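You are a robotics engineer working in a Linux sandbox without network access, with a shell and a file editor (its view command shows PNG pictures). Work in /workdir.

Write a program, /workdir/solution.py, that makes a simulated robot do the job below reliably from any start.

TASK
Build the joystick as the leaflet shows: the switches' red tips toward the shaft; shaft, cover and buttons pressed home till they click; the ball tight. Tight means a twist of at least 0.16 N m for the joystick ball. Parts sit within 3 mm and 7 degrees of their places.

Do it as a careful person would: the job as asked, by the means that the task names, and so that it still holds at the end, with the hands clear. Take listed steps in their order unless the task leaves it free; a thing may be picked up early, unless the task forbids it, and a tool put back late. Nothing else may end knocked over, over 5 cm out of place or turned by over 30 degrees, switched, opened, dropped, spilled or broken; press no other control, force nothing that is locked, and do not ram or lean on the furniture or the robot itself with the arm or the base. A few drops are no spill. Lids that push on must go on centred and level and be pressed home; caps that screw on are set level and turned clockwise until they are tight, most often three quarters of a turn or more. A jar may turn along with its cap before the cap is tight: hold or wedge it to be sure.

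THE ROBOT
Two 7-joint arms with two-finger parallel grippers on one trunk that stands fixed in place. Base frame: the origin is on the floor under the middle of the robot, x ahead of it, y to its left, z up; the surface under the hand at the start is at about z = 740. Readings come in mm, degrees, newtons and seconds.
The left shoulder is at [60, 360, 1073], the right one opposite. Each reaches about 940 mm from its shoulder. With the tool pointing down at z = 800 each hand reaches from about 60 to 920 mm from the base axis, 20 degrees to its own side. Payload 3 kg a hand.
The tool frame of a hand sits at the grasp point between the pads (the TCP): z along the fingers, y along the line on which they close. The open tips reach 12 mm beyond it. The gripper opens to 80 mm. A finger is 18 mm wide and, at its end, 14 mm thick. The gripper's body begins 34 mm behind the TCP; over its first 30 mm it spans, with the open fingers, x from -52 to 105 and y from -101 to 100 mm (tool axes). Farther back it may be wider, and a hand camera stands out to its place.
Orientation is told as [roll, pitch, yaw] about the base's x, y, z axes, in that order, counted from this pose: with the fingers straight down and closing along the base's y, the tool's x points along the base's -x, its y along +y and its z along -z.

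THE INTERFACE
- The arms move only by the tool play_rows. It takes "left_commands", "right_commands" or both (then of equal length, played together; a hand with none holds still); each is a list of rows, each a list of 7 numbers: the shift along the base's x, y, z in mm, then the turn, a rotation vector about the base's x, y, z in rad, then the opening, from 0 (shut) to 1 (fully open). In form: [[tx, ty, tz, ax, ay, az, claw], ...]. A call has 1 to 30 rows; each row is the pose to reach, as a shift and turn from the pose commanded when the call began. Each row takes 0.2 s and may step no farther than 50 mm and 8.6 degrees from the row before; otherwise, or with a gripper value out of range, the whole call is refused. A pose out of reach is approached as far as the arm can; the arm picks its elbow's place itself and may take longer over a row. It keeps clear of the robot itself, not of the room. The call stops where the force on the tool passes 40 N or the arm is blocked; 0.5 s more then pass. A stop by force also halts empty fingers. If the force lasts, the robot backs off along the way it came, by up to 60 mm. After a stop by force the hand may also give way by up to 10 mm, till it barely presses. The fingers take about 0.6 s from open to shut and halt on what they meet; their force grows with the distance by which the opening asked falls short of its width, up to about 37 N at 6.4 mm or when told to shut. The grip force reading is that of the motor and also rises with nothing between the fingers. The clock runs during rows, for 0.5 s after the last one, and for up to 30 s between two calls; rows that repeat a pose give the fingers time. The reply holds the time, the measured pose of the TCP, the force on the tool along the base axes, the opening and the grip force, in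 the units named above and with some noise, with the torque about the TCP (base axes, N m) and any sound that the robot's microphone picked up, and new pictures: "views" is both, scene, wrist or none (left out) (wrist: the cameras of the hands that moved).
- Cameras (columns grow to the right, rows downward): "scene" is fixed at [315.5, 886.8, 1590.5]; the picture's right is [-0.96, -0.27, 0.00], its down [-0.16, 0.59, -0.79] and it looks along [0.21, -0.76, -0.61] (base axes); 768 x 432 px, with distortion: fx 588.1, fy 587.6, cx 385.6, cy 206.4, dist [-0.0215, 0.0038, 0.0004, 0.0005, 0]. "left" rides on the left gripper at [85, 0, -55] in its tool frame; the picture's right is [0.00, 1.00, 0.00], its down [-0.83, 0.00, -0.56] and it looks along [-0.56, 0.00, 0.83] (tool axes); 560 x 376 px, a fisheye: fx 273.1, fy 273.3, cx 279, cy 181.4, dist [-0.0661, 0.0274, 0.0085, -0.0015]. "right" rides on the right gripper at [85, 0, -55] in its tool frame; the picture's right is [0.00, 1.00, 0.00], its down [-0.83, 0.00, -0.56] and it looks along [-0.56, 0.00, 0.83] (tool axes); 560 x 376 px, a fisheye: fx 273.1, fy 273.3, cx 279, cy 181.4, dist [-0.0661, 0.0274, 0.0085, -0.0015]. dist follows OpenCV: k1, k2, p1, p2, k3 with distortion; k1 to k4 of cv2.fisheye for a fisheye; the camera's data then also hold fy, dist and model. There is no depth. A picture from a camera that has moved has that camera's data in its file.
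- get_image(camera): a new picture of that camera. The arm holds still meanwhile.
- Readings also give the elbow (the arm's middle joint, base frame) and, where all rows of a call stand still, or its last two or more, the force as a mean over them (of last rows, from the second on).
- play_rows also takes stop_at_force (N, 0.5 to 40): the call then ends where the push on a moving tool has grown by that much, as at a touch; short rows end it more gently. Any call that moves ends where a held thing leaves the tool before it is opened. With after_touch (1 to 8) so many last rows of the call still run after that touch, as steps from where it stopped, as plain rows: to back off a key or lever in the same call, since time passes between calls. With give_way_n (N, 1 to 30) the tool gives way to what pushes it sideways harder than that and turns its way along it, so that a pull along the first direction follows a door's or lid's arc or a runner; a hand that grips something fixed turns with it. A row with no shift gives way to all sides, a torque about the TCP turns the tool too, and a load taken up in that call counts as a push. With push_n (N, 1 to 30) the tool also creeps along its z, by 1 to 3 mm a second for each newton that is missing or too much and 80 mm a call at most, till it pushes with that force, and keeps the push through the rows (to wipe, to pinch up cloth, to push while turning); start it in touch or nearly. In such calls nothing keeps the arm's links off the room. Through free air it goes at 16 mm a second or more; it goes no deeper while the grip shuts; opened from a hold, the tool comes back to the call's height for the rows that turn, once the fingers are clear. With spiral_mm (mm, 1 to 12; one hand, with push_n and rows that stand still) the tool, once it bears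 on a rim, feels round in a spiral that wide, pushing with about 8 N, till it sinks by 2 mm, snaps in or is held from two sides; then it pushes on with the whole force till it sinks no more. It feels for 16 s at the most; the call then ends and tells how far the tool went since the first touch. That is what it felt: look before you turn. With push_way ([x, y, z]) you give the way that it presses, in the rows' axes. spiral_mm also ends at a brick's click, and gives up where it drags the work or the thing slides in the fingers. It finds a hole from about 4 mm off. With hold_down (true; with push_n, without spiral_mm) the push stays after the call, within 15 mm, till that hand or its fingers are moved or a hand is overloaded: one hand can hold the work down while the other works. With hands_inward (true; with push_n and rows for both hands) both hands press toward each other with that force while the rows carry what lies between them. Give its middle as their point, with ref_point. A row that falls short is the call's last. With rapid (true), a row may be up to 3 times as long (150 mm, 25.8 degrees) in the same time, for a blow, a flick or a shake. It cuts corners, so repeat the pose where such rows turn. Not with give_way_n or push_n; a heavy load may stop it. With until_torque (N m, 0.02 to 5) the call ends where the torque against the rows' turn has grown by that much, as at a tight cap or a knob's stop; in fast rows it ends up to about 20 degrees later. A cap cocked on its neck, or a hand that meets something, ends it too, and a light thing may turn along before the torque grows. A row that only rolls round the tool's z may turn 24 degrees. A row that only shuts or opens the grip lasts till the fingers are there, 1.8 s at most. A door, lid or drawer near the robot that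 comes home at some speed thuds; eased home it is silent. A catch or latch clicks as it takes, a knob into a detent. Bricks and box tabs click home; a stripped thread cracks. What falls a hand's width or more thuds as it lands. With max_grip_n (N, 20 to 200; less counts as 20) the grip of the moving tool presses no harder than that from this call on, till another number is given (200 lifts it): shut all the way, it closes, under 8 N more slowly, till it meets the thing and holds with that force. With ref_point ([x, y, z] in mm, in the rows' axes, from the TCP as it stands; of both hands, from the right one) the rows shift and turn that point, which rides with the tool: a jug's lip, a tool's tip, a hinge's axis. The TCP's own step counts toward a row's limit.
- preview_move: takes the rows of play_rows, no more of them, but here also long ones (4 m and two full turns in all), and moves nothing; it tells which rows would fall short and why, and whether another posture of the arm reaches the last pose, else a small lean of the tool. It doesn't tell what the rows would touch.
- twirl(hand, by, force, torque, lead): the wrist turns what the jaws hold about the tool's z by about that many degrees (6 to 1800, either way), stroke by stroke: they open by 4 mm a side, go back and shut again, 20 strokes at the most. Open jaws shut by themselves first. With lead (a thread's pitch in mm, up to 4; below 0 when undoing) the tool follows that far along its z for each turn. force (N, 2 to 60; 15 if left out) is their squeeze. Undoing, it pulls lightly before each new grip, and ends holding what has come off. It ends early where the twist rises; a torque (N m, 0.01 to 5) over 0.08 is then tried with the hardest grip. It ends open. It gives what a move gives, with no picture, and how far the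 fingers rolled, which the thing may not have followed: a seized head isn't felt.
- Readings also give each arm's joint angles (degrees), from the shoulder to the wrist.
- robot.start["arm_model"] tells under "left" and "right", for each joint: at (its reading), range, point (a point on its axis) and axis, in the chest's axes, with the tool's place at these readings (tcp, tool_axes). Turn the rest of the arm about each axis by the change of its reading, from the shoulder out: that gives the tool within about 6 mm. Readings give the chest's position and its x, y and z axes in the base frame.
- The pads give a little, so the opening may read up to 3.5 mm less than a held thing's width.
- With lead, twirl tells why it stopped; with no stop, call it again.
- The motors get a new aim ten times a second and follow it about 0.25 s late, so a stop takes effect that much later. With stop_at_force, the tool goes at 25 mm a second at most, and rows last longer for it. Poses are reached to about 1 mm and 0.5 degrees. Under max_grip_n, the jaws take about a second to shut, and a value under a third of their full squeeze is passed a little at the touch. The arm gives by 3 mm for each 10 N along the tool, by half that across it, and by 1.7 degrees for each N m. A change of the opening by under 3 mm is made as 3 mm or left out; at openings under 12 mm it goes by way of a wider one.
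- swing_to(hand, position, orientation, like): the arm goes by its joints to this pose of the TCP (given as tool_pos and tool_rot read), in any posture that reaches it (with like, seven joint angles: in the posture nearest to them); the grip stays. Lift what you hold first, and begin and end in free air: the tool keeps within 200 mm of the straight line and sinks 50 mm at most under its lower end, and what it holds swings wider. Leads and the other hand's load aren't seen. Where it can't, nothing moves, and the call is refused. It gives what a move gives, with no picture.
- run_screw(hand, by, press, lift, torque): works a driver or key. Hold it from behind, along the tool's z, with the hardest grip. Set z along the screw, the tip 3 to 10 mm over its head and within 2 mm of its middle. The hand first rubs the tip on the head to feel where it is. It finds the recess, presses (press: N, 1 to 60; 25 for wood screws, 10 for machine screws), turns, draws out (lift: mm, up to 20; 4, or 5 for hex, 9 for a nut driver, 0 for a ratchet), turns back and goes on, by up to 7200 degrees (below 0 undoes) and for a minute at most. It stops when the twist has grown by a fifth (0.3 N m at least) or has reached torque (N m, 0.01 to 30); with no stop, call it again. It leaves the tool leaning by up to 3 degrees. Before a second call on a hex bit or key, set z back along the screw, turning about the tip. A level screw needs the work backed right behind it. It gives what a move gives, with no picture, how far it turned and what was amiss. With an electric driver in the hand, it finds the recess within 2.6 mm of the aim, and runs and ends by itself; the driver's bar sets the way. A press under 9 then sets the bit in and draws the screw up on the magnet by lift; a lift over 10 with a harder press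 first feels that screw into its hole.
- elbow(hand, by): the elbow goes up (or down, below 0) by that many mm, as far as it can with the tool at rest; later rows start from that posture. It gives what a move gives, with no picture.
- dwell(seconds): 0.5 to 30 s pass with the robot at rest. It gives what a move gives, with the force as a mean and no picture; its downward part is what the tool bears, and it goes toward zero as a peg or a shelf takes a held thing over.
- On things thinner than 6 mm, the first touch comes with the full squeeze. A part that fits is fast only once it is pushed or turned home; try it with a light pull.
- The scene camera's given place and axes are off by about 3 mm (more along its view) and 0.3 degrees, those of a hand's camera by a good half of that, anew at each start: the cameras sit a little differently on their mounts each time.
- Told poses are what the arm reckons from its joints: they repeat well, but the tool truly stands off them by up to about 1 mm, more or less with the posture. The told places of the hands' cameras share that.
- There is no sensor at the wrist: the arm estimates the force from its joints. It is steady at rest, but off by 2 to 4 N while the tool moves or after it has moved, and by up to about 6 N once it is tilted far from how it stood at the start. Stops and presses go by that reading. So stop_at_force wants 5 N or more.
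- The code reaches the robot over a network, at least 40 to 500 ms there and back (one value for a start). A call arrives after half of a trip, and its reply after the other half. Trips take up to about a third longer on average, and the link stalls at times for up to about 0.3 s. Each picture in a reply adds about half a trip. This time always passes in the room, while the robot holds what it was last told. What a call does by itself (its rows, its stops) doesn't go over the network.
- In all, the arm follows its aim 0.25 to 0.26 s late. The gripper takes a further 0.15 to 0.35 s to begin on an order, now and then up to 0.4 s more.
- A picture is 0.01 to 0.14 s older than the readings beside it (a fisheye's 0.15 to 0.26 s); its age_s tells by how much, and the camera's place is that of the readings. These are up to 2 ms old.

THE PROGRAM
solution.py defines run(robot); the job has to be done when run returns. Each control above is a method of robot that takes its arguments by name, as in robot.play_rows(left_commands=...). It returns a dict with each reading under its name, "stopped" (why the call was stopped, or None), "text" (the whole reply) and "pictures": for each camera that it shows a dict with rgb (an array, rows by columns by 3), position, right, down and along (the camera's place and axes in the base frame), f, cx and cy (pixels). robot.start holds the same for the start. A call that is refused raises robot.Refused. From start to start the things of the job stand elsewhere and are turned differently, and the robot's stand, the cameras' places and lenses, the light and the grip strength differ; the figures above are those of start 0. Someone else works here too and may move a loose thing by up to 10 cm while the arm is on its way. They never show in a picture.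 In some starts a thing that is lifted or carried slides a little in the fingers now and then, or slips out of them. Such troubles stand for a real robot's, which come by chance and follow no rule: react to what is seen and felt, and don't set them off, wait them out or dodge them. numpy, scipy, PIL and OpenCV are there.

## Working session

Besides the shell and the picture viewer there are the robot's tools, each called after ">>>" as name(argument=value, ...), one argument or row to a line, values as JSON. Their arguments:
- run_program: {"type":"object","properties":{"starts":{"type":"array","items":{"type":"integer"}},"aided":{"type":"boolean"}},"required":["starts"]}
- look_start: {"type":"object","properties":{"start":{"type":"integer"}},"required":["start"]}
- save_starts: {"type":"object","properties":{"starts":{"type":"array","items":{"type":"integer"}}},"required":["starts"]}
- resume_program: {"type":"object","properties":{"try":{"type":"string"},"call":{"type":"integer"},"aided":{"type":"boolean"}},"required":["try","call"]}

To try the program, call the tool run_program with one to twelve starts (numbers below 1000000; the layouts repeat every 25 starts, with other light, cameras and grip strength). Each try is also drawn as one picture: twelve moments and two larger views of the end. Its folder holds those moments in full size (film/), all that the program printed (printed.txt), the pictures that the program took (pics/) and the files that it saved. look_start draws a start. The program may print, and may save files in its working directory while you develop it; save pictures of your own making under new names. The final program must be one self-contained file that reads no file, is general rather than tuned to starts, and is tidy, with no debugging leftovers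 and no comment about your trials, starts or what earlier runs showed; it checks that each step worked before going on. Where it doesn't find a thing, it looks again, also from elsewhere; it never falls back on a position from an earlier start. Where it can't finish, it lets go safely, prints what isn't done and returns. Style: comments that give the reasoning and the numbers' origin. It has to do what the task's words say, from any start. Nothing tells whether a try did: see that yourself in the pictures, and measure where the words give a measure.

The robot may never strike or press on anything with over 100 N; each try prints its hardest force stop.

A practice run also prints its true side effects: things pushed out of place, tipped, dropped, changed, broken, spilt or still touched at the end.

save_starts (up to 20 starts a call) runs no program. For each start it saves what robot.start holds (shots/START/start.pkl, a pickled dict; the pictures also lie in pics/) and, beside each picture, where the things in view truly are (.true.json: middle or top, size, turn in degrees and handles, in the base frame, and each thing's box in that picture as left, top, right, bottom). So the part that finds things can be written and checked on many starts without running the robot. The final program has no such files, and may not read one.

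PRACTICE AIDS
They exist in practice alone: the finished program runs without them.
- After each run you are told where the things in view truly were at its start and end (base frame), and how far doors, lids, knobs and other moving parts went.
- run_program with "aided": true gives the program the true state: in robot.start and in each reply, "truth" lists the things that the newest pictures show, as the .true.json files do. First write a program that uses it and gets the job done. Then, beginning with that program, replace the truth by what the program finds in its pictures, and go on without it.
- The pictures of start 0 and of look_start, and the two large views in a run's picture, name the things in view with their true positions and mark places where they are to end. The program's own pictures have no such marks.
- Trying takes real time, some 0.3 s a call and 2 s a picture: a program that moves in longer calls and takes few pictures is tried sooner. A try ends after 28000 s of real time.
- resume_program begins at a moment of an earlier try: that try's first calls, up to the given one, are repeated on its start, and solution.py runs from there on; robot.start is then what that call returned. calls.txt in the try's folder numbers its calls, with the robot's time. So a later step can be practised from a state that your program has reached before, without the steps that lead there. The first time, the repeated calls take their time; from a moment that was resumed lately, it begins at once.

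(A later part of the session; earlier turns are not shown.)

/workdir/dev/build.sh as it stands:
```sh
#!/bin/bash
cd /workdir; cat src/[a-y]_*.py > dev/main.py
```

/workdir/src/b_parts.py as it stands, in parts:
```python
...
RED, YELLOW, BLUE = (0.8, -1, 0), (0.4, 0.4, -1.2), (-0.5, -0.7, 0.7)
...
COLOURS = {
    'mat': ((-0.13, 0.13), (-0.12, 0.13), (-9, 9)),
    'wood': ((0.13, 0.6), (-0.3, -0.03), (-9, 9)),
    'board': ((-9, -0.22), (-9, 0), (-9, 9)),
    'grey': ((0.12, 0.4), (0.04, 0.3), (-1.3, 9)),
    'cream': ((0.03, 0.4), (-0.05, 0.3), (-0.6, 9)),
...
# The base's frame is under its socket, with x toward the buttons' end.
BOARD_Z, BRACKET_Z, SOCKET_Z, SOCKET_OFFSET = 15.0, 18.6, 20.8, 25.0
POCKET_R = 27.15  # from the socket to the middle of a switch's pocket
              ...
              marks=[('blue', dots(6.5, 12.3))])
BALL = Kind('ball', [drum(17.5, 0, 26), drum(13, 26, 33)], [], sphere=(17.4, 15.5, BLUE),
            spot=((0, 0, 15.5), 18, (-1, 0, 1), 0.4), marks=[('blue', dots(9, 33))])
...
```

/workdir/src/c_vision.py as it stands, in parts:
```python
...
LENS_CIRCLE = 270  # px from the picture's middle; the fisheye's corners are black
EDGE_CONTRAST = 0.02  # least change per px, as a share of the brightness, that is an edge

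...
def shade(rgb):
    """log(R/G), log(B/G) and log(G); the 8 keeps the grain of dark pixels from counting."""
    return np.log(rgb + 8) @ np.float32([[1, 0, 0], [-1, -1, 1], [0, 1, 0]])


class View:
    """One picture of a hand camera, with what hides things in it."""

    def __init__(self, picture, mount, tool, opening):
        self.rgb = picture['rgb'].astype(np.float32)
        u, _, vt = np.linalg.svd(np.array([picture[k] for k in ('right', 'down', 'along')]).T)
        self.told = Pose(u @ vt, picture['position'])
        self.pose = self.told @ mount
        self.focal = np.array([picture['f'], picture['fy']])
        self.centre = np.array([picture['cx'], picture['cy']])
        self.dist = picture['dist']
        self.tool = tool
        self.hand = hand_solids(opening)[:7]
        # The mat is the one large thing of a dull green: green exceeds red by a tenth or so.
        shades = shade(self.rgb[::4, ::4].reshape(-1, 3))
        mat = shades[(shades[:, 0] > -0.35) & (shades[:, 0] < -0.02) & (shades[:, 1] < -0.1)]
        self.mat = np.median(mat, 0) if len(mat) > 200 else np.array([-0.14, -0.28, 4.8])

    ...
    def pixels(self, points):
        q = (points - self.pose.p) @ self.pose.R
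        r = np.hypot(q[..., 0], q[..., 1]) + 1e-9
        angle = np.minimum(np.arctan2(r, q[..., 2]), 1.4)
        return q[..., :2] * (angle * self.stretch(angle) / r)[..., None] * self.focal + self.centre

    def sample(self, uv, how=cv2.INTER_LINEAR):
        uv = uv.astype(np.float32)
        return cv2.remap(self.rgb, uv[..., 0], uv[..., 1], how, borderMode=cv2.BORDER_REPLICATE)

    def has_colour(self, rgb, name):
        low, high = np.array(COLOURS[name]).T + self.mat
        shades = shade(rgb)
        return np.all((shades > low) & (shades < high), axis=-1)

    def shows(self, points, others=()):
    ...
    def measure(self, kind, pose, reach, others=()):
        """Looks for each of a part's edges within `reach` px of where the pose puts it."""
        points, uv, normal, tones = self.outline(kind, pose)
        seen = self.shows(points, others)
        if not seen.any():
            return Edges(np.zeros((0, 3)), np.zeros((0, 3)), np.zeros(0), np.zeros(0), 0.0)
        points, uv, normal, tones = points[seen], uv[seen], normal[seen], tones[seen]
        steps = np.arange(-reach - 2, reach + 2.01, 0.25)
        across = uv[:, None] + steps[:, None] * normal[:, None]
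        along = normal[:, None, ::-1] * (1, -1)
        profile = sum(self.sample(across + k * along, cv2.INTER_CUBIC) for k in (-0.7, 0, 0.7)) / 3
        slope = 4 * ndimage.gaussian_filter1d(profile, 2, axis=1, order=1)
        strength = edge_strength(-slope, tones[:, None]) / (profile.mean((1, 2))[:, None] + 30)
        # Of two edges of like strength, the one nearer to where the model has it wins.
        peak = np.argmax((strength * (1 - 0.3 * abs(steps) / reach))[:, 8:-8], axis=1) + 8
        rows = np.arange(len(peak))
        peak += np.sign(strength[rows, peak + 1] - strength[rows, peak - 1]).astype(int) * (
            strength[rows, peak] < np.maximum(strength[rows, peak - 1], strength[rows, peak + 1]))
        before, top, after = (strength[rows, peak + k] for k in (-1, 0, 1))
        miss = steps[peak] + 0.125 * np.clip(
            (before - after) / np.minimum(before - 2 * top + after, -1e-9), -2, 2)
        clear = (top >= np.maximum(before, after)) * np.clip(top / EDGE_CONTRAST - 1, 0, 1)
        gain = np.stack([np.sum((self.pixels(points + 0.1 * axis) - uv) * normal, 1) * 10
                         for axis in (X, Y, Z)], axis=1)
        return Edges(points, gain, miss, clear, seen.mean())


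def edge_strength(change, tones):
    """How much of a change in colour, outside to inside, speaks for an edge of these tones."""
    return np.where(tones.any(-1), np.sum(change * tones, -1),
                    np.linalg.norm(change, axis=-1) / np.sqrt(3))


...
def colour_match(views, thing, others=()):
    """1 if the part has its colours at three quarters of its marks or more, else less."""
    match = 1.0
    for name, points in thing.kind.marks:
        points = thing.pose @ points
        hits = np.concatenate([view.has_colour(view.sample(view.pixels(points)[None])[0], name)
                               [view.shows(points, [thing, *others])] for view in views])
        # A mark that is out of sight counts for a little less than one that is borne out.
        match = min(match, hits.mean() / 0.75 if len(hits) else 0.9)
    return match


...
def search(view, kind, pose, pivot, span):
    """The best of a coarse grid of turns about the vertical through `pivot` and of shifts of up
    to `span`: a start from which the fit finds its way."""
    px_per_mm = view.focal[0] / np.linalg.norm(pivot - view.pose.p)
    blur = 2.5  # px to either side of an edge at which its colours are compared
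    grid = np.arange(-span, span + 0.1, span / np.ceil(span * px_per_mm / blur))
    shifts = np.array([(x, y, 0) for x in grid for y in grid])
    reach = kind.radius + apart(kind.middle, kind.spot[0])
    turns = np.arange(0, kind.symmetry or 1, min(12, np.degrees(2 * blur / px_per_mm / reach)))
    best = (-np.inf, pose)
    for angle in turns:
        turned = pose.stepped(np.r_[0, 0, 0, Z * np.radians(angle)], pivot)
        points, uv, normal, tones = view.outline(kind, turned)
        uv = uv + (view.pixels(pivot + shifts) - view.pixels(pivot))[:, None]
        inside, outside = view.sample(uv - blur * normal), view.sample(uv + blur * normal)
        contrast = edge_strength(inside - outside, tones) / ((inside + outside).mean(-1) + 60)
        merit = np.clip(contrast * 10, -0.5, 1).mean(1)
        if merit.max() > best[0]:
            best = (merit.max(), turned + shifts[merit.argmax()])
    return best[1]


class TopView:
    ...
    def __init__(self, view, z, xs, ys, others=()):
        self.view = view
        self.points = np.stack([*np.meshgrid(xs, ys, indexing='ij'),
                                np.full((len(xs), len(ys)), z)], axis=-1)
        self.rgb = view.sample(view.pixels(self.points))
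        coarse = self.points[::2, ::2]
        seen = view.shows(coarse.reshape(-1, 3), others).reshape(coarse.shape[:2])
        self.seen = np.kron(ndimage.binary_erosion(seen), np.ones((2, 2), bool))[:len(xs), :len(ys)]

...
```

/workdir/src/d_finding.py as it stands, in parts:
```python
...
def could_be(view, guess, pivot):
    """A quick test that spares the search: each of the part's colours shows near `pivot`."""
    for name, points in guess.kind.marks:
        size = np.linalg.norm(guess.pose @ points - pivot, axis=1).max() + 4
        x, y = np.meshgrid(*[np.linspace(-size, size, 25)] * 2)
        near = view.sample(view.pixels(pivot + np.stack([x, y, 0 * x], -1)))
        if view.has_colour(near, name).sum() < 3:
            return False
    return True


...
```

```bash
cd /workdir && cat runs/010_start0/log.txt | cut -c1-330; grep -h "stopped in" runs/008_start0/log.txt | head -2; for r in 006 007; do sed -n '/^def run/,$p' runs/${r}_start0/solution.py; done; cat runs/006_start0/log.txt | cut -c1-170 | head -60; cat shots/0/pics/*scene.true.json | head -c 2500
```

```text
l 434.0 [628.2, -104.1, 832.4] e [0.0, 0.0, 0.0] [0.0, 0.0, 0.0] w 51.0 0.1 F [-0.5, 0.1, -0.3] Mz -0.06 the twist at the wrist rose to the torque asked for fingers rolled: 2.0 strokes: 2
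[-0.06, -0.06, -0.06] [-0.3, -0.4, -66.8]
[('joystick cover', [628.0, -128.0, 772.0], -89.0), ('joystick ball', [628.0, -104.0, 828.0], 7.0)]
l 447.4 [628.2, -103.9, 832.3] e [0.0, 0.0, 0.0] [0.0, 0.0, 0.0] w 51.0 0.0 F [-1.5, -0.4, 0.6] Mz -0.01 the twist at the wrist rose to the torque asked for fingers rolled: 2.0 strokes: 2
[0.11, -0.17, -0.01] [-0.2, -0.4, -70.9]
[('joystick cover', [628.0, -128.0, 772.0], -89.0), ('joystick ball', [628.0, -104.0, 828.0], 4.0)]
l 460.8 [628.4, -104.2, 831.9] e [0.0, 0.0, 0.0] [0.0, 0.0, 0.0] w 51.0 0.1 F [-0.6, -0.2, 0.0] Mz 0.06 the twist at the wrist rose to the torque asked for fingers rolled: 1.0 strokes: 2
[0.12, -0.05, 0.06] [-0.2, -0.4, -73.8]
[('joystick cover', [628.0, -128.0, 772.0], -90.0), ('joystick ball', [628.0, -104.0, 827.0], 2.0)]
l 462.1 [628.5, -103.8, 879.6] e [0.1, 0.4, -0.4] [0.0, 0.0, 0.0] w 56.0 0.1 F [-0.9, -0.7, -0.6] Mz 0.07 
l 166.9 [629.8, -105.6, 799.9] e [0.0, -0.4, 9.9] [-0.2, -0.0, 0.3] w 38.6 36.5 F [-0.1, -0.9, 0.9] Mz -0.02 stopped in row 16 (left hand): the force on the tool changed by as much as was asked; the commanded pose now lies on the row's line, as far along as the tool got
l 171.0 [630.1, -105.9, 798.8] e [0.3, -0.3, 13.9] [-0.0, 0.1, -0.2] w 38.6 37.2 F [-1.7, -0.3, 0.4] Mz -0.06 stopped in row 15 (left hand): the force on the tool changed by as much as was asked; the commanded pose now lies on the row's line, as far along as the tool got heard: snap
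def run(robot):
    log=[]; L=Arm(robot,'left',log); A=Arm(robot,'right',log)
    L.go([450,330,1050])
    S=np.array([629.8,-105.2])
    R=ori(43.25); A.go([497.1,-168.5,830],R,claw=0.55)
    A.exact([497.1,-168.5,775],R); A.shot('sw_pre')
    A.exact([497.1,-168.5,757.5],R); A.shot('sw_at')
    print('grip'); A.grip(0); A.shot('sw_grip')
    A.up(790); A.shot('sw_lift')
    R=ori(0); P=S+[-27.15,0]
    A.go([*P,790],R); A.exact([*P,780],R); A.shot('sw_over')
    print('down'); A.go([*P,770],R,stop_at_force=8,step=2); A.shot('sw_down'); A.grip(0.45); A.up(810); A.shot('sw_done')
    A.up(860); R=ori(-18.5); P=[721.44,-263.94]
    A.go([*P,860],R,claw=0.4); A.exact([*P,820],R); A.shot('sh_pre'); A.exact([*P,790],R); A.shot('sh_at'); A.grip(0); A.shot('sh_grip'); A.up(840); A.shot('sh_lift')
    R=ori(0); A.go([*S,840],R); A.exact([*S,810],R); A.shot('sh_over')
    print('down'); A.go([*S,795],R,stop_at_force=8,step=2); A.shot('sh_down')
    A.play([[0,0,0,0,0,0,0]]*10,push_n=25); A.shot('sh_pushed')
    A.grip(0.4); A.up(860); A.shot('sh_done')
    R=ori(10); P=[773.6,-77.6]
    A.go([*P,860],R,claw=0.5); A.exact([*P,780],R); A.shot('bu_pre'); A.exact([*P,758],R); A.shot('bu_at'); A.grip(0); A.shot('bu_grip'); A.up(850); A.shot('bu_lift')
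    R=ori(0); A.go([*S,850],R); A.exact([*S,840],R); A.shot('bu_over')
    print('down'); A.go([*S,778],R,stop_at_force=8,step=3); A.shot('bu_down')
    A.grip(0.4); A.up(860); A.shot('bu_done')
def run(robot):
    log=[]; L=Arm(robot,'left',log); A=Arm(robot,'right',log)
    A.go([600,-300,950],ori())
    print('descent')
    for z in [920,900,890,885,880,878,876,875]: A.up(z)
    print('lateral while descending')
    for d in [(0.3,0),(0.3,0),(0,0.5),(-0.5,0),(0,-0.5),(0,0)]: A.go(A.c+[*d,-4])
    print('lateral only')
    for d in [(0.3,0),(0.3,0),(0.3,0),(-0.3,0),(-0.3,0),(0,0.3),(0,0.3),(0,-0.3),(0,-0.3),(0,0),(0,0)]: A.go(A.c+[*d,0])
    print('repeat')
    for i in range(3): A.up(900); A.up(860); A.up(850,stop_at_force=8,step=2)
    A.go([500,-430,1000])
    S=np.array([629.8,-105.2])
    P=[753.9,87.4]; R=ori(81.26)
    L.go([*P,900],R,claw=0.75); L.up(810); L.shot('co_pre'); L.up(790); L.grip(0); L.shot('co_grip'); L.up(880); L.shot('co_lift')
    L.go([680,0,880],ori(0)); L.go([S[0],S[1]-1,880],ori(-90)); L.shot('co_over'); L.up(840); L.shot('co_over2')
    L.up(790,stop_at_force=8,step=3); L.shot('co_down'); L.push(30); print(L.r['text']); L.shot('co_pushed'); L.grip(0.75); L.up(880); L.up(880); L.shot('co_done')
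left t 2.8 p [ 450.   329.8 1050.3] rot [0.0, 0.0, 0.1] w 80.1 0.0 F [-1.5 -0.2  1. ] M [0.07, -0.19, -0.05] None []
right t 5.4 p [ 496.6 -167.9  830.3] rot [-0.1, -0.1, 43.2] w 44.0 0.1 F [-2.1  0.7 -0.9] M [-0.06, -0.23, -0.03] None []
right t 6.5 p [ 497.  -169.   774.9] rot [0.0, 0.2, 43.2] w 44.0 0.0 F [-0.6  0.5 -0.7] M [-0.04, -0.09, 0.02] None []
right t 7.3 p [ 497.1 -169.3  775. ] rot [0.0, 0.1, 43.1] w 44.0 0.0 F [-0.4  0.4 -0.8] M [-0.03, -0.08, 0.03] None []
right t 8.2 p [ 497.7 -167.9  775.1] rot [0.0, 0.1, 43.1] w 44.0 0.0 F [-0.2  0.6 -1. ] M [-0.03, -0.06, 0.03] None []
right t 9.1 p [ 497.3 -168.2  775.2] rot [0.1, -0.3, 43.5] w 44.0 0.1 F [ 0.3  0.3 -0.2] M [0.03, -0.01, 0.06] None []
right t 10.2 p [ 496.6 -168.7  757. ] rot [0.1, -0.3, 43.5] w 44.0 0.1 F [-0.5  0.2 -0.5] M [0.03, 0.03, 0.19] None []
right t 11.1 p [ 497.3 -168.8  757.6] rot [-0.1, 0.4, 42.9] w 44.0 0.1 F [-0.3  0.8 -0.8] M [0.02, -0.04, 0.13] None []
right t 11.9 p [ 497.4 -168.3  756.9] rot [0.0, -0.1, 43.4] w 44.0 0.0 F [-0.7  1.1 -0.8] M [-0.06, -0.17, 0.09] None []
right t 12.8 p [ 496.5 -168.7  758.1] rot [0.0, -0.1, 43.4] w 44.0 0.0 F [-0.7  0.8 -0.6] M [0.02, -0.18, 0.04] None []
grip
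right t 14.7 p [ 496.6 -168.7  758. ] rot [0.0, -0.1, 43.4] w 26.9 36.8 F [-0.5  0.8 -0.7] M [0.0, -0.16, 0.04] None []
right t 15.9 p [ 496.6 -168.5  790. ] rot [0.0, -0.1, 43.3] w 26.9 37.2 F [-0.6  1.3 -0.6] M [-0.19, 0.0, -0.02] None []
right t 18.0 p [ 603.  -105.3  790. ] rot [0.1, 0.1, -0.1] w 26.9 37.9 F [-0.8  1.5 -0.6] M [-0.25, -0.24, -0.04] None []
right t 18.9 p [ 602.  -105.8  779.3] rot [0.1, 0.1, 0.0] w 26.9 37.1 F [-1.1  1.2 -0.7] M [-0.07, -0.11, 0.07] None []
right t 19.8 p [ 602.9 -105.3  780.7] rot [0.1, 0.1, 0.0] w 26.9 37.0 F [-1.   0.8 -0.8] M [-0.07, -0.09, 0.01] None []
right t 20.6 p [ 602.5 -104.3  779.4] rot [-0.4, 0.0, 0.0] w 26.9 37.3 F [-0.9  0.9 -1.1] M [-0.2, -0.11, 0.06] None []
right t 21.5 p [ 603.1 -105.4  780.8] rot [0.2, -0.4, 0.0] w 26.9 37.2 F [-1.3  1.3 -1.2] M [-0.18, -0.1, 0.11] None []
down
right t 23.9 p [ 602.9 -105.6  772.8] rot [0.1, 0.1, 0.0] w 26.9 37.1 F [-1.3  0.8 -0.2] M [-0.07, -0.17, 0.09] stopped in row 6 (right hand): the force on the tool chang
right t 25.8 p [ 602.9 -105.6  772.8] rot [0.1, 0.1, 0.0] w 35.8 0.1 F [-1.3  0.8 -0.3] M [-0.07, -0.15, 0.1] None []
right t 26.6 p [ 602.3 -105.8  809.7] rot [0.1, 0.0, 0.0] w 35.8 0.1 F [-1.3  0.6 -0.2] M [-0.12, -0.13, -0.01] None []
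right t 27.9 p [ 602.5 -105.7  859.8] rot [0.1, 0.1, 0.0] w 35.8 0.1 F [-1.4  0.5 -1.3] M [-0.1, -0.14, -0.03] None []
right t 29.6 p [ 721.9 -263.5  860.1] rot [-0.1, 0.3, -18.2] w 31.9 0.1 F [-0.8  0.8 -0.2] M [-0.22, -0.04, 0.04] None []
right t 30.7 p [ 721.3 -264.   820.7] rot [0.0, -0.2, -18.6] w 31.9 0.0 F [-0.5  0.3  0.9] M [0.03, -0.06, 0.06] None []
right t 31.6 p [ 720.7 -264.1  820. ] rot [0.0, -0.2, -18.6] w 31.9 0.0 F [-0.8 -0.3  0.2] M [0.11, -0.09, 0.07] None []
right t 32.4 p [ 721.9 -263.9  820. ] rot [-0.3, 0.2, -18.7] w 31.9 0.0 F [-0.9 -0.4  0.1] M [0.06, -0.06, 0.01] None []
right t 33.3 p [ 721.  -263.9  819.8] rot [0.0, -0.2, -18.1] w 31.9 0.0 F [-0.5 -0.4  0.2] M [0.06, -0.01, 0.09] None []
right t 34.4 p [ 721.4 -263.   791. ] rot [0.5, 0.0, -18.6] w 31.9 0.1 F [-1.3  0.6  0.1] M [-0.17, -0.23, -0.09] None []
right t 35.5 p [ 721.4 -264.1  789.1] rot [-0.3, 0.2, -18.6] w 31.9 0.2 F [-1.2  0.3 -0.6] M [-0.15, -0.15, 0.02] None []
right t 36.3 p [ 721.2 -264.3  789.7] rot [0.0, -0.2, -18.6] w 31.9 0.0 F [-0.8  0.4 -0.5] M [-0.17, -0.17, 0.04] None []
right t 37.2 p [ 721.3 -264.3  789.9] rot [0.0, -0.2, -18.6] w 31.9 0.0 F [-0.8  0.4 -0.4] M [-0.17, -0.17, 0.04] None []
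right t 39.1 p [ 722.3 -263.6  790.1] rot [-0.2, 0.1, -18.6] w 8.4 37.1 F [-1.   0.3  0.6] M [-0.11, -0.18, 0.05] None []
right t 40.4 p [ 721.4 -263.9  839.6] rot [-0.3, 0.2, -18.6] w 8.4 36.6 F [-0.8  1.  -0.6] M [-0.01, 0.03, -0.03] None []
right t 42.3 p [ 629.6 -105.7  840.1] rot [0.3, -0.3, 0.2] w 8.4 37.5 F [-0.1  0.2 -0.8] M [0.01, -0.01, -0.01] None []
right t 43.2 p [ 630.9 -104.   811. ] rot [0.2, 0.2, 0.2] w 8.4 37.3 F [-0.6  1.1 -1. ] M [-0.1, -0.05, 0.14] None []
right t 44.0 p [ 629.3 -105.8  809.1] rot [-0.3, 0.1, -0.4] w 8.4 36.8 F [0.4 1.3 0.3] M [-0.12, 0.13, 0.06] None []
right t 44.9 p [ 630.3 -104.9  810.5] rot [0.2, 0.2, 0.2] w 8.4 36.6 F [0.3 0.4 0. ] M [0.03, 0.05, -0.04] None []
right t 45.8 p [ 628.9 -105.2  809.2] rot [-0.1, -0.4, 0.1] w 8.4 37.3 F [-0.2  0.5 -0.2] M [0.08, -0.01, -0.08] None []
down
right t 48.1 p [ 630.1 -105.1  802.8] rot [-0.2, -0.4, 0.2] w 8.4 37.0 F [-0.8 -0.1  0.6] M [-0.06, -0.1, 0.11] stopped in row 7 (right hand): the force on the tool chang
right t 51.0 p [ 631.2 -105.5  800.9] rot [-0.1, -0.4, 0.2] w 8.4 36.7 F [-9.6 -4.6 25.7] M [-0.1, -0.04, 0.09] None ['heard: snap']
right t 53.8 p [ 631.  -105.6  800.9] rot [0.0, -0.5, 0.2] w 32.2 0.0 F [-1.1  0.  -0.3] M [-0.06, -0.06, 0.09] None []
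right t 54.9 p [ 629.7 -105.8  846.8] rot [-0.2, 0.1, -0.3] w 32.2 0.1 F [-1.3  0.4 -1.9] M [-0.02, -0.16, 0.13] None []
right t 56.6 p [774.  -78.1 860.6] rot [0.2, 0.3, 10.4] w 40.3 0.0 F [ 0.2  0.2 -0.5] M [-0.07, -0.15, 0.0] None []
right t 57.8 p [773.7 -76.9 780.8] rot [0.2, -0.4, 9.8] w 40.3 0.0 F [-1.2  1.2  0. ] M [-0.14, -0.1, 0.0] None []
right t 58.7 p [773.4 -77.2 779.2] rot [-0.4, 0.1, 9.8] w 40.3 0.1 F [-1.3  0.9 -0.4] M [-0.12, -0.18, 0.04] None []
right t 59.6 p [773.9 -78.1 780.2] rot [0.2, 0.1, 10.3] w 40.3 0.1 F [-1.5  0.8 -0.6] M [-0.12, -0.18, 0.0] None []
right t 60.5 p [773.6 -77.1 780.5] rot [0.2, -0.5, 9.8] w 40.3 0.0 F [-1.5  0.4 -0.5] M [-0.13, -0.14, -0.04] None []
right t 61.6 p [772.9 -78.2 757.8] rot [-0.2, 0.3, 10.3] w 40.3 0.1 F [-1.6  1.   0.3] M [-0.08, -0.16, 0.07] None []
right t 62.5 p [773.2 -77.8 756.9] rot [-0.1, -0.1, 9.8] w 40.3 0.1 F [-1.   0.1  0. ] M [0.02, -0.19, 0.11] None []
right t 63.3 p [774.1 -76.8 758.8] rot [-0.1, -0.1, 9.8] w 40.3 0.1 F [-1.5  0.3 -0.8] M [-0.05, -0.21, 0.01] None []
right t 64.2 p [773.5 -77.5 757.4] rot [0.2, 0.2, 10.2] w 40.3 0.2 F [-1.7  1.  -0.6] M [-0.13, -0.21, 0.09] None []
right t 66.1 p [773.8 -77.9 757.5] rot [0.2, 0.2, 10.2] w 17.9 37.0 F [-1.3  0.7 -0.4] M [-0.12, -0.17, 0.1] None []
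right t 67.8 p [773.8 -78.  850.2] rot [0.2, 0.2, 10.2] w 17.9 37.0 F [-1.8  0.4 -0.2] M [0.06, -0.23, 0.01] None []
right t 69.7 p [ 629.2 -105.8  850.2] rot [-0.2, 0.1, 0.0] w 17.9 36.9 F [-1.2  0.7 -0.9] M [-0.01, -0.1, 0.14] None []
right t 70.7 p [ 630.2 -104.5  839.4] rot [0.1, 0.0, 0.0] w 17.9 37.4 F [-1.  -0.2 -0.2] M [-0.05, -0.04, 0.09] None []
right t 71.5 p [ 630.1 -105.4  840.4] rot [0.1, -0.1, 0.0] w 17.9 37.1 F [-1.2  0.4 -0.1] M [-0.08, -0.07, 0.09] None []
right t 72.4 p [ 629.3 -105.6  840.4] rot [0.1, -0.1, 0.0] w 17.9 36.7 F [-0.8  0.4 -0.3] M [-0.05, 0.0, 0.07] None []
right t 73.3 p [ 630.2 -104.3  839.4] rot [0.1, -0.1, 0.0] w 17.9 36.9 F [-0.8  0.7  0. ] M [-0.09, -0.05, 0.09] None []
{"time_s": 0.0, "things": [{"name": "micro switch", "centre": [641.0, -324.0, 745.0], "size": [28.0, 19.0, 11.0], "yaw": 133.0, "tilt": 0, "foot_top_z": [740.0, 751.0]}, {"name": "micro switch", "centre": [498.0, -168.0, 745.0], "size": [28.0, 19.0, 11.0], "yaw": -47.0, "tilt": 0, "foot_top_z": [740.0, 751.0], "box": [426, 205, 438, 216]}, {"name": "micro switch", "centre": [612.0, 77.0, 745.0], "size": [28.0, 19.0, 11.0], "yaw": -50.0, "tilt": 0, "foot_top_z": [740.0, 751.0], "box": [346, 266, 359, 280]}, {"name": "micro switch", "centre": [747.0, -156.0, 745.0], "size": [28.0, 19.0, 11.0], "yaw": 49.0, "tilt": 0, "foot_top_z": [740.0, 751.0], "box": [321, 190, 334, 201]}, {"name": "centring bush", "centre": [774.0, -78.0, 747.0], "size": [20.0, 20.0, 14.0], "yaw": -137.0, "tilt": 0, "foot_top_z": [740.0, 753.0], "box": [300, 209, 310, 219]}, {"name": "dust washer", "centre": [702.0, -324.0, 752.0], "size": [35.0, 35.0, 3.0], "yaw": -108.0, "tilt": 0, "foot_top_z": [751.0, 754.0], "box": [360, 155, 369, 164]}, {"name": "shaft sleeve", "centre": [535.0, -407.0, 746.0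], "size": [15.0, 15.0, 12.0], "yaw": 177.0, "tilt": 0, "foot_top_z": [740.0, 752.0], "box": [434, 150, 440, 158]}, {"name": "joystick shaft", "centre": [721.0, -264.0, 777.0], "size": [28.0, 28.0, 64.0], "yaw": -108.0, "tilt": 0, "foot_top_z": [744.0, 809.0], "box": [347, 151, 358, 174]}, {"name": "joystick cover", "centre": [757.0, 111.0, 763.0], "size": [152.0, 106.0, 47.0], "yaw": 81.0, "tilt": 0, "foot_top_z": [740.0, 787.0], "box": [233, 232, 319, 306]}, {"name": "fire button", "centre": [605.0, 16.0, 754.0], "size": [29.0, 29.0, 28.0], "yaw": -77.0, "tilt": 0, "foot_top_z": [740.0, 768.0], "box": [356, 243, 370, 259]}, {"name": "fire button", "centre": [536.0, 125.0, 754.0], "size": [29.0, 29.0, 28.0], "yaw": 123.0, "tilt": 0, "foot_top_z": [740.0, 768.0], "box": [373, 285, 388, 304]}, {"name": "joystick ball", "centre": [562.0, 214.0, 756.0], "size": [35.0, 35.0, 33.0], "yaw": 61.0, "tilt": 0, "foot_top_z": [740.0, 773.0], "box": [344, 316, 363, 335]}, {"name": "blue adapter", "centre": [600.0, 275.0, 748.0], "size": [34.0, 54.0, 17.0], "yaw": -98.0, "tilt": 0, "foot_top_z": [740.0, 757.0], "box": [307, 337, 339, 363]}, {"name": "parts block", "centre": [712.0, -294.0, 745.0], "size": [107.0, 44.0, 11.0], "yaw": -108.0, "tilt": 0, "foot_top_z": [740.0, 751.0], "box": [340, 158, 371, 181]}, {"name": "screw tin", "centre": [695.0, 275.0, 750.0], "size": [44.0, 44.0, 21.0], "yaw": -70.0, "
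```

```bash
cd /workdir && head -42 runs/007_start0/log.txt | cut -c1-130
```

```text
r 83.4 [599.8, -300.3, 950.2] e [-0.2, -0.3, 0.2] [0.1, -0.1, 0.1] w 31.6 0.1 F [-2.3, 1.4, -1.3] Mz -0.02 
descent
r 84.2 [600.2, -299.8, 919.9] e [0.2, 0.2, -0.1] [0.0, -0.0, 0.1] w 31.6 0.2 F [-2.1, 0.2, -0.4] Mz 0.12 
r 85.1 [600.6, -299.7, 900.0] e [0.6, 0.3, 0.0] [0.0, -0.0, 0.1] w 31.6 0.0 F [-1.2, 0.8, -0.6] Mz -0.03 
r 86.0 [600.1, -299.9, 889.6] e [0.1, 0.1, -0.4] [0.0, -0.0, 0.1] w 31.6 0.1 F [-2.2, 1.2, -1.5] Mz 0.05 
r 86.8 [600.2, -299.8, 884.4] e [0.2, 0.2, -0.6] [0.0, -0.0, 0.1] w 31.6 0.0 F [-1.4, 0.6, -1.6] Mz 0.13 
r 87.7 [600.2, -299.7, 879.3] e [0.2, 0.3, -0.7] [0.0, -0.0, 0.1] w 31.6 0.0 F [-1.4, 0.7, -1.0] Mz 0.22 
r 88.5 [600.2, -299.7, 877.6] e [0.2, 0.3, -0.4] [0.0, -0.0, 0.1] w 31.6 0.1 F [-1.6, 0.6, -1.3] Mz 0.17 
r 89.4 [600.3, -299.7, 875.7] e [0.3, 0.3, -0.3] [0.0, -0.0, 0.1] w 31.6 0.1 F [-1.9, 0.5, -0.9] Mz 0.11 
r 90.3 [600.5, -299.8, 874.6] e [0.5, 0.2, -0.4] [0.0, -0.0, 0.1] w 31.6 0.1 F [-1.9, 0.3, -0.7] Mz 0.11 
lateral while descending
r 91.1 [600.3, -299.9, 871.1] e [0.0, 0.1, 0.1] [0.0, -0.0, 0.1] w 31.6 0.1 F [-1.2, -0.1, -1.1] Mz 0.16 
r 92.0 [600.2, -299.6, 867.0] e [-0.4, 0.4, 0.0] [0.0, -0.0, 0.1] w 31.6 0.2 F [-0.7, -0.1, -1.2] Mz 0.15 
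r 92.9 [600.7, -299.8, 862.8] e [0.1, -0.3, -0.2] [0.0, -0.0, 0.1] w 31.6 0.0 F [-0.9, -0.2, -0.8] Mz 0.05 
r 93.8 [601.2, -299.5, 858.9] e [1.1, 0.0, -0.1] [0.0, -0.0, 0.1] w 31.6 0.0 F [-0.7, 0.5, 0.0] Mz -0.04 
r 94.6 [600.6, -299.7, 854.5] e [0.5, 0.3, -0.5] [0.0, -0.0, 0.1] w 31.6 0.1 F [-0.6, 0.1, -0.2] Mz 0.02 
r 95.5 [600.2, -300.0, 850.9] e [0.1, 0.0, -0.1] [0.0, -0.0, 0.1] w 31.6 0.1 F [-0.6, 0.4, -0.5] Mz 0.04 
lateral only
r 96.3 [600.1, -300.0, 850.7] e [-0.3, 0.0, -0.3] [0.0, -0.0, 0.1] w 31.6 0.1 F [-0.6, 0.4, -0.4] Mz 0.02 
r 97.2 [601.4, -299.4, 850.6] e [0.7, 0.6, -0.4] [0.0, -0.0, 0.1] w 31.6 0.1 F [-0.8, 0.3, -0.4] Mz 0.02 
r 98.1 [601.2, -299.4, 850.5] e [0.2, 0.6, -0.5] [0.0, -0.0, 0.1] w 31.6 0.1 F [-0.9, 0.3, -0.3] Mz 0.02 
r 98.9 [601.3, -299.4, 850.5] e [0.6, 0.6, -0.5] [0.0, -0.0, 0.1] w 31.6 0.0 F [-0.8, 0.3, -0.4] Mz 0.02 
r 99.8 [600.1, -299.8, 850.4] e [-0.3, 0.2, -0.6] [0.0, -0.0, 0.1] w 31.6 0.1 F [-0.8, 0.3, -0.4] Mz 0.02 
r 100.7 [600.3, -299.8, 850.5] e [-0.1, -0.1, -0.5] [0.0, -0.0, 0.1] w 31.6 0.1 F [-0.8, 0.2, -0.4] Mz 0.02 
r 101.5 [600.3, -299.8, 850.5] e [-0.1, -0.4, -0.5] [0.0, -0.0, 0.1] w 31.6 0.0 F [-0.9, 0.4, -0.5] Mz 0.02 
r 102.4 [600.3, -299.8, 850.5] e [-0.1, -0.1, -0.5] [0.0, -0.0, 0.1] w 31.6 0.0 F [-0.9, 0.4, -0.4] Mz 0.02 
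r 103.2 [600.3, -299.8, 850.5] e [-0.1, 0.2, -0.5] [0.0, -0.0, 0.1] w 31.6 0.0 F [-0.9, 0.4, -0.3] Mz 0.02 
r 104.1 [600.3, -299.8, 850.5] e [-0.1, 0.2, -0.5] [0.0, -0.0, 0.1] w 31.6 0.0 F [-0.7, 0.3, -0.4] Mz 0.02 
r 105.0 [600.3, -299.8, 850.5] e [-0.1, 0.2, -0.5] [0.0, -0.0, 0.1] w 31.6 0.0 F [-0.8, 0.3, -0.4] Mz 0.02 
repeat
r 106.0 [600.0, -299.8, 900.0] e [-0.4, 0.2, 0.0] [0.0, -0.1, 0.1] w 31.6 0.1 F [-1.0, 0.7, -1.0] Mz 0.18 
r 107.1 [600.7, -299.9, 859.9] e [0.3, 0.1, -0.1] [0.0, -0.0, 0.1] w 31.6 0.1 F [-0.8, 1.1, -0.6] Mz -0.03 
r 108.7 [600.6, -299.7, 849.6] e [0.2, 0.3, -0.4] [0.0, -0.0, 0.1] w 31.6 0.1 F [-0.5, 0.5, -0.1] Mz 0.0 
r 109.8 [600.6, -299.9, 899.4] e [0.2, 0.1, -0.6] [0.0, -0.0, 0.1] w 31.6 0.0 F [-1.7, 0.2, -1.0] Mz 0.11 
r 110.6 [600.0, -299.7, 860.6] e [-0.4, 0.3, 0.6] [0.0, -0.0, 0.1] w 31.6 0.1 F [-1.2, 1.4, 0.4] Mz 0.07 
r 112.3 [600.5, -299.7, 850.0] e [0.1, 0.3, 0.0] [0.0, -0.0, 0.1] w 31.6 0.0 F [-1.3, 0.2, -1.1] Mz 0.16 
r 113.4 [600.2, -299.7, 900.0] e [-0.2, 0.3, 0.0] [0.0, -0.1, 0.1] w 31.6 0.0 F [-1.8, -0.7, -0.8] Mz 0.07 
r 114.4 [600.8, -299.9, 859.7] e [0.4, 0.1, -0.3] [0.0, -0.0, 0.1] w 31.6 0.1 F [-1.4, 1.4, -0.6] Mz -0.04 
r 116.1 [601.0, -299.5, 849.8] e [0.6, 0.5, -0.2] [0.0, -0.0, 0.1] w 31.6 0.1 F [-0.9, 0.1, -0.2] Mz 0.08 
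r 118.0 [500.3, -430.0, 999.2] e [0.3, 0.0, -0.8] [0.1, -0.2, 0.1] w 31.6 0.1 F [-1.1, 0.8, -0.7] Mz 0.15 
l 120.8 [754.0, 87.2, 900.3] e [0.1, -0.2, 0.3] [-0.0, -0.0, 0.0] w 59.9 0.1 F [-0.9, 1.5, 0.9] Mz -0.05 
l 122.9 [753.6, 88.3, 810.0] e [-0.3, 0.9, 0.0] [-0.0, -0.1, 0.0] w 59.9 0.2 F [-1.5, 0.3, 0.0] Mz -0.02 
```

```bash
cd /workdir && python - <<'E'
import re
p='src/c_vision.py'; s=open(p).read()
s=s.replace("EDGE_CONTRAST = 0.02 ","EDGE_CONTRAST = 0.018 ")
s=s.replace("""        self.rgb = picture['rgb'].astype(np.float32)
""","""        self.rgb = picture['rgb'].astype(np.float32)
        # Blur mixes light, not grey values: undoing much of the gamma keeps edges in their place.
        self.light = 128 * (self.rgb / 128) ** 1.5
""")
s=s.replace("""    def sample(self, uv, how=cv2.INTER_LINEAR):
        uv = uv.astype(np.float32)
        return cv2.remap(self.rgb, uv[..., 0], uv[..., 1], how, borderMode=cv2.BORDER_REPLICATE)

""","")
s=s.replace("""class View:
""","""def sample(image, uv, how=cv2.INTER_LINEAR):
    return cv2.remap(image, uv.astype(np.float32), None, how, borderMode=cv2.BORDER_REPLICATE)


class View:
""")
s=s.replace("""    def has_colour(self, rgb, name):
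        low, high = np.array(COLOURS[name]).T + self.mat
        shades = shade(rgb)
        return np.all((shades > low) & (shades < high), axis=-1)
""","""    def colours(self, points):
        uv = self.pixels(points)
        return sample(self.rgb, uv) if uv.ndim == 3 else sample(self.rgb, uv[None])[0]

    def has_colour(self, rgb, *names):
        shades = shade(rgb) - self.mat
        return np.any([np.all((shades > low) & (shades < high), axis=-1)
                       for low, high in (np.array(COLOURS[name]).T for name in names)], 0)
""")
s=s.replace("""        profile = sum(self.sample(across + k * along, cv2.INTER_CUBIC) for k in (-0.7, 0, 0.7)) / 3
""","""        profile = np.mean([sample(self.light, across + k * along, cv2.INTER_CUBIC)
                           for k in (-0.7, 0, 0.7)], 0)
""")
s=s.replace("""    return np.where(tones.any(-1), np.sum(change * tones, -1),
                    np.linalg.norm(change, axis=-1) / np.sqrt(3))
""","""    return np.where(tones.any(-1), np.einsum('...k,...k', change, tones.astype(np.float32)),
                    np.sqrt(np.einsum('...k,...k', change, change) / 3))
""")
s=s.replace("""view.has_colour(view.sample(view.pixels(points)[None])[0], name)
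""","""view.has_colour(view.colours(points), name)
""")
s=s.replace("""        inside, outside = view.sample(uv - blur * normal), view.sample(uv + blur * normal)
        contrast = edge_strength(inside - outside, tones) / ((inside + outside).mean(-1) + 60)
""","""        inside, outside = (sample(view.rgb, uv + side * blur * normal) for side in (-1, 1))
        contrast = edge_strength(inside - outside, tones) / (inside[..., 1] + outside[..., 1] + 60)
""")
s=s.replace("self.rgb = view.sample(view.pixels(self.points))","self.rgb = view.colours(self.points)")
open(p,'w').write(s)
p='src/d_finding.py'; s=open(p).read()
s=s.replace("near = view.sample(view.pixels(pivot + np.stack([x, y, 0 * x], -1)))","near = view.colours(pivot + np.stack([x, y, 0 * x], -1))")
open(p,'w').write(s)
p='src/b_parts.py'; s=open(p).read()
s=s.replace("sphere=(17.4, 15.5, BLUE)","sphere=(17.2, 15.5, BLUE)").replace("20.8, 25.0","20.8, 24.5")
open(p,'w').write(s)
E
dev/build.sh && time python dev/t4.py
```

```text
runs/012_start1 [ 0.46  2.05 -3.41] 28.6 missed []
runs/013_start10 [ 1.75  0.04 -1.6 ] 26.7 missed []
runs/013_start13 [-0.25 -0.48  0.64] 25.5 missed []
runs/013_start14 [ 0.08  0.36 -3.4 ] 24.3 missed []
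runs/013_start15 [-0.52 -0.56 -4.22] 24.2 missed []
runs/013_start20 [-0.09  0.4   3.18] 22.0 missed []
runs/013_start23 [1.17 0.78 0.04] 25.8 missed []
runs/013_start3 [ 1.28  0.15 -1.62] 27.1 missed []
runs/013_start5 [ 0.55 -0.25 -0.01] 27.8 missed []
runs/013_start7 [ 1.25  2.08 -3.28] 25.5 missed []
runs/013_start9 [ 0.36 -1.36  0.49] 23.1 missed []
cover 11 score [0.92 0.95 0.99 1.  ] err [1.  2.3] | false 3 [(np.float32(0.42), '_start5', [594.0, 41.0], 'cover', 8), (np.float64(0.36), '_start7', [1116.0, -215.0], 'switch', 195), (np.float64(0.36), '_start5', [939.0, -517.0], 'switch', 199)]
switch 44 score [0.72 0.82 0.87 0.93] err [1.1 2.1] | false 3 [(np.float64(0.46), '_start1', [871.0, -282.0], 'switch', 158), (np.float64(0.39), '_start7', [920.0, -226.0], 'switch', 8), (np.float64(0.34), 'start23', [952.0, -376.0], 'switch', 88)]
ball 11 score [0.56 0.82 0.88 0.94] err [1.1 1.9] | false 0 []
sleeve 11 score [0.68 0.84 0.9  0.96] err [1.4 2. ] | false 21 [(np.float64(0.55), 'start13', [764.0, 165.0], 'button', 172), (np.float64(0.51), '_start7', [762.0, 265.0], 'cover', 161), (np.float64(0.51), 'start23', [714.0, 165.0], 'cover', 164), (np.float64(0.48), '_start1', [614.0, 163.0], 'button', 72)]
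washer 11 score [0.76 0.82 0.85 0.91] err [0.9 1.9] | false 3 [(np.float64(0.46), '_start7', [466.0, 53.0], 'ball', 161), (np.float64(0.45), '_start7', [466.0, 21.0], 'ball', 173), (np.float64(0.39), '_start7', [1148.0, -239.0], 'switch', 228)]
bush 11 score [0.72 0.76 0.83 0.87] err [1.4 2.5] | false 0 []
button 22 score [0.67 0.75 0.8  0.93] err [1.1 2.4] | false 0 []
shaft 11 score [0.7  0.82 0.86 0.9 ] err [1.1 1.7] | false 60 [(np.float64(0.57), '_start7', [1057.0, -305.0], 'switch', 162), (np.float64(0.52), 'start10', [1073.0, -369.0], 'shaft', 189), (np.float64(0.51), '_start7', [468.0, 27.0], 'ball', 169), (np.float64(0.49), 'start10', [645.0, -328.0], 'switch', 4)]
block 11 score [0.69 0.77 0.78 0.84] err [1.  2.2] | false 14 [(np.float64(0.61), '_start5', [344.0, -354.0], 'bush', 123), (np.float64(0.59), 'start23', [445.0, -359.0], 'switch', 93), (np.float64(0.57), 'start23', [477.0, -281.0], 'switch', 70), (np.float64(0.54), 'start14', [442.0, -314.0], 'bush', 208)]
real	4m41.694s
user	4m38.024s
sys	0m0.390s
```

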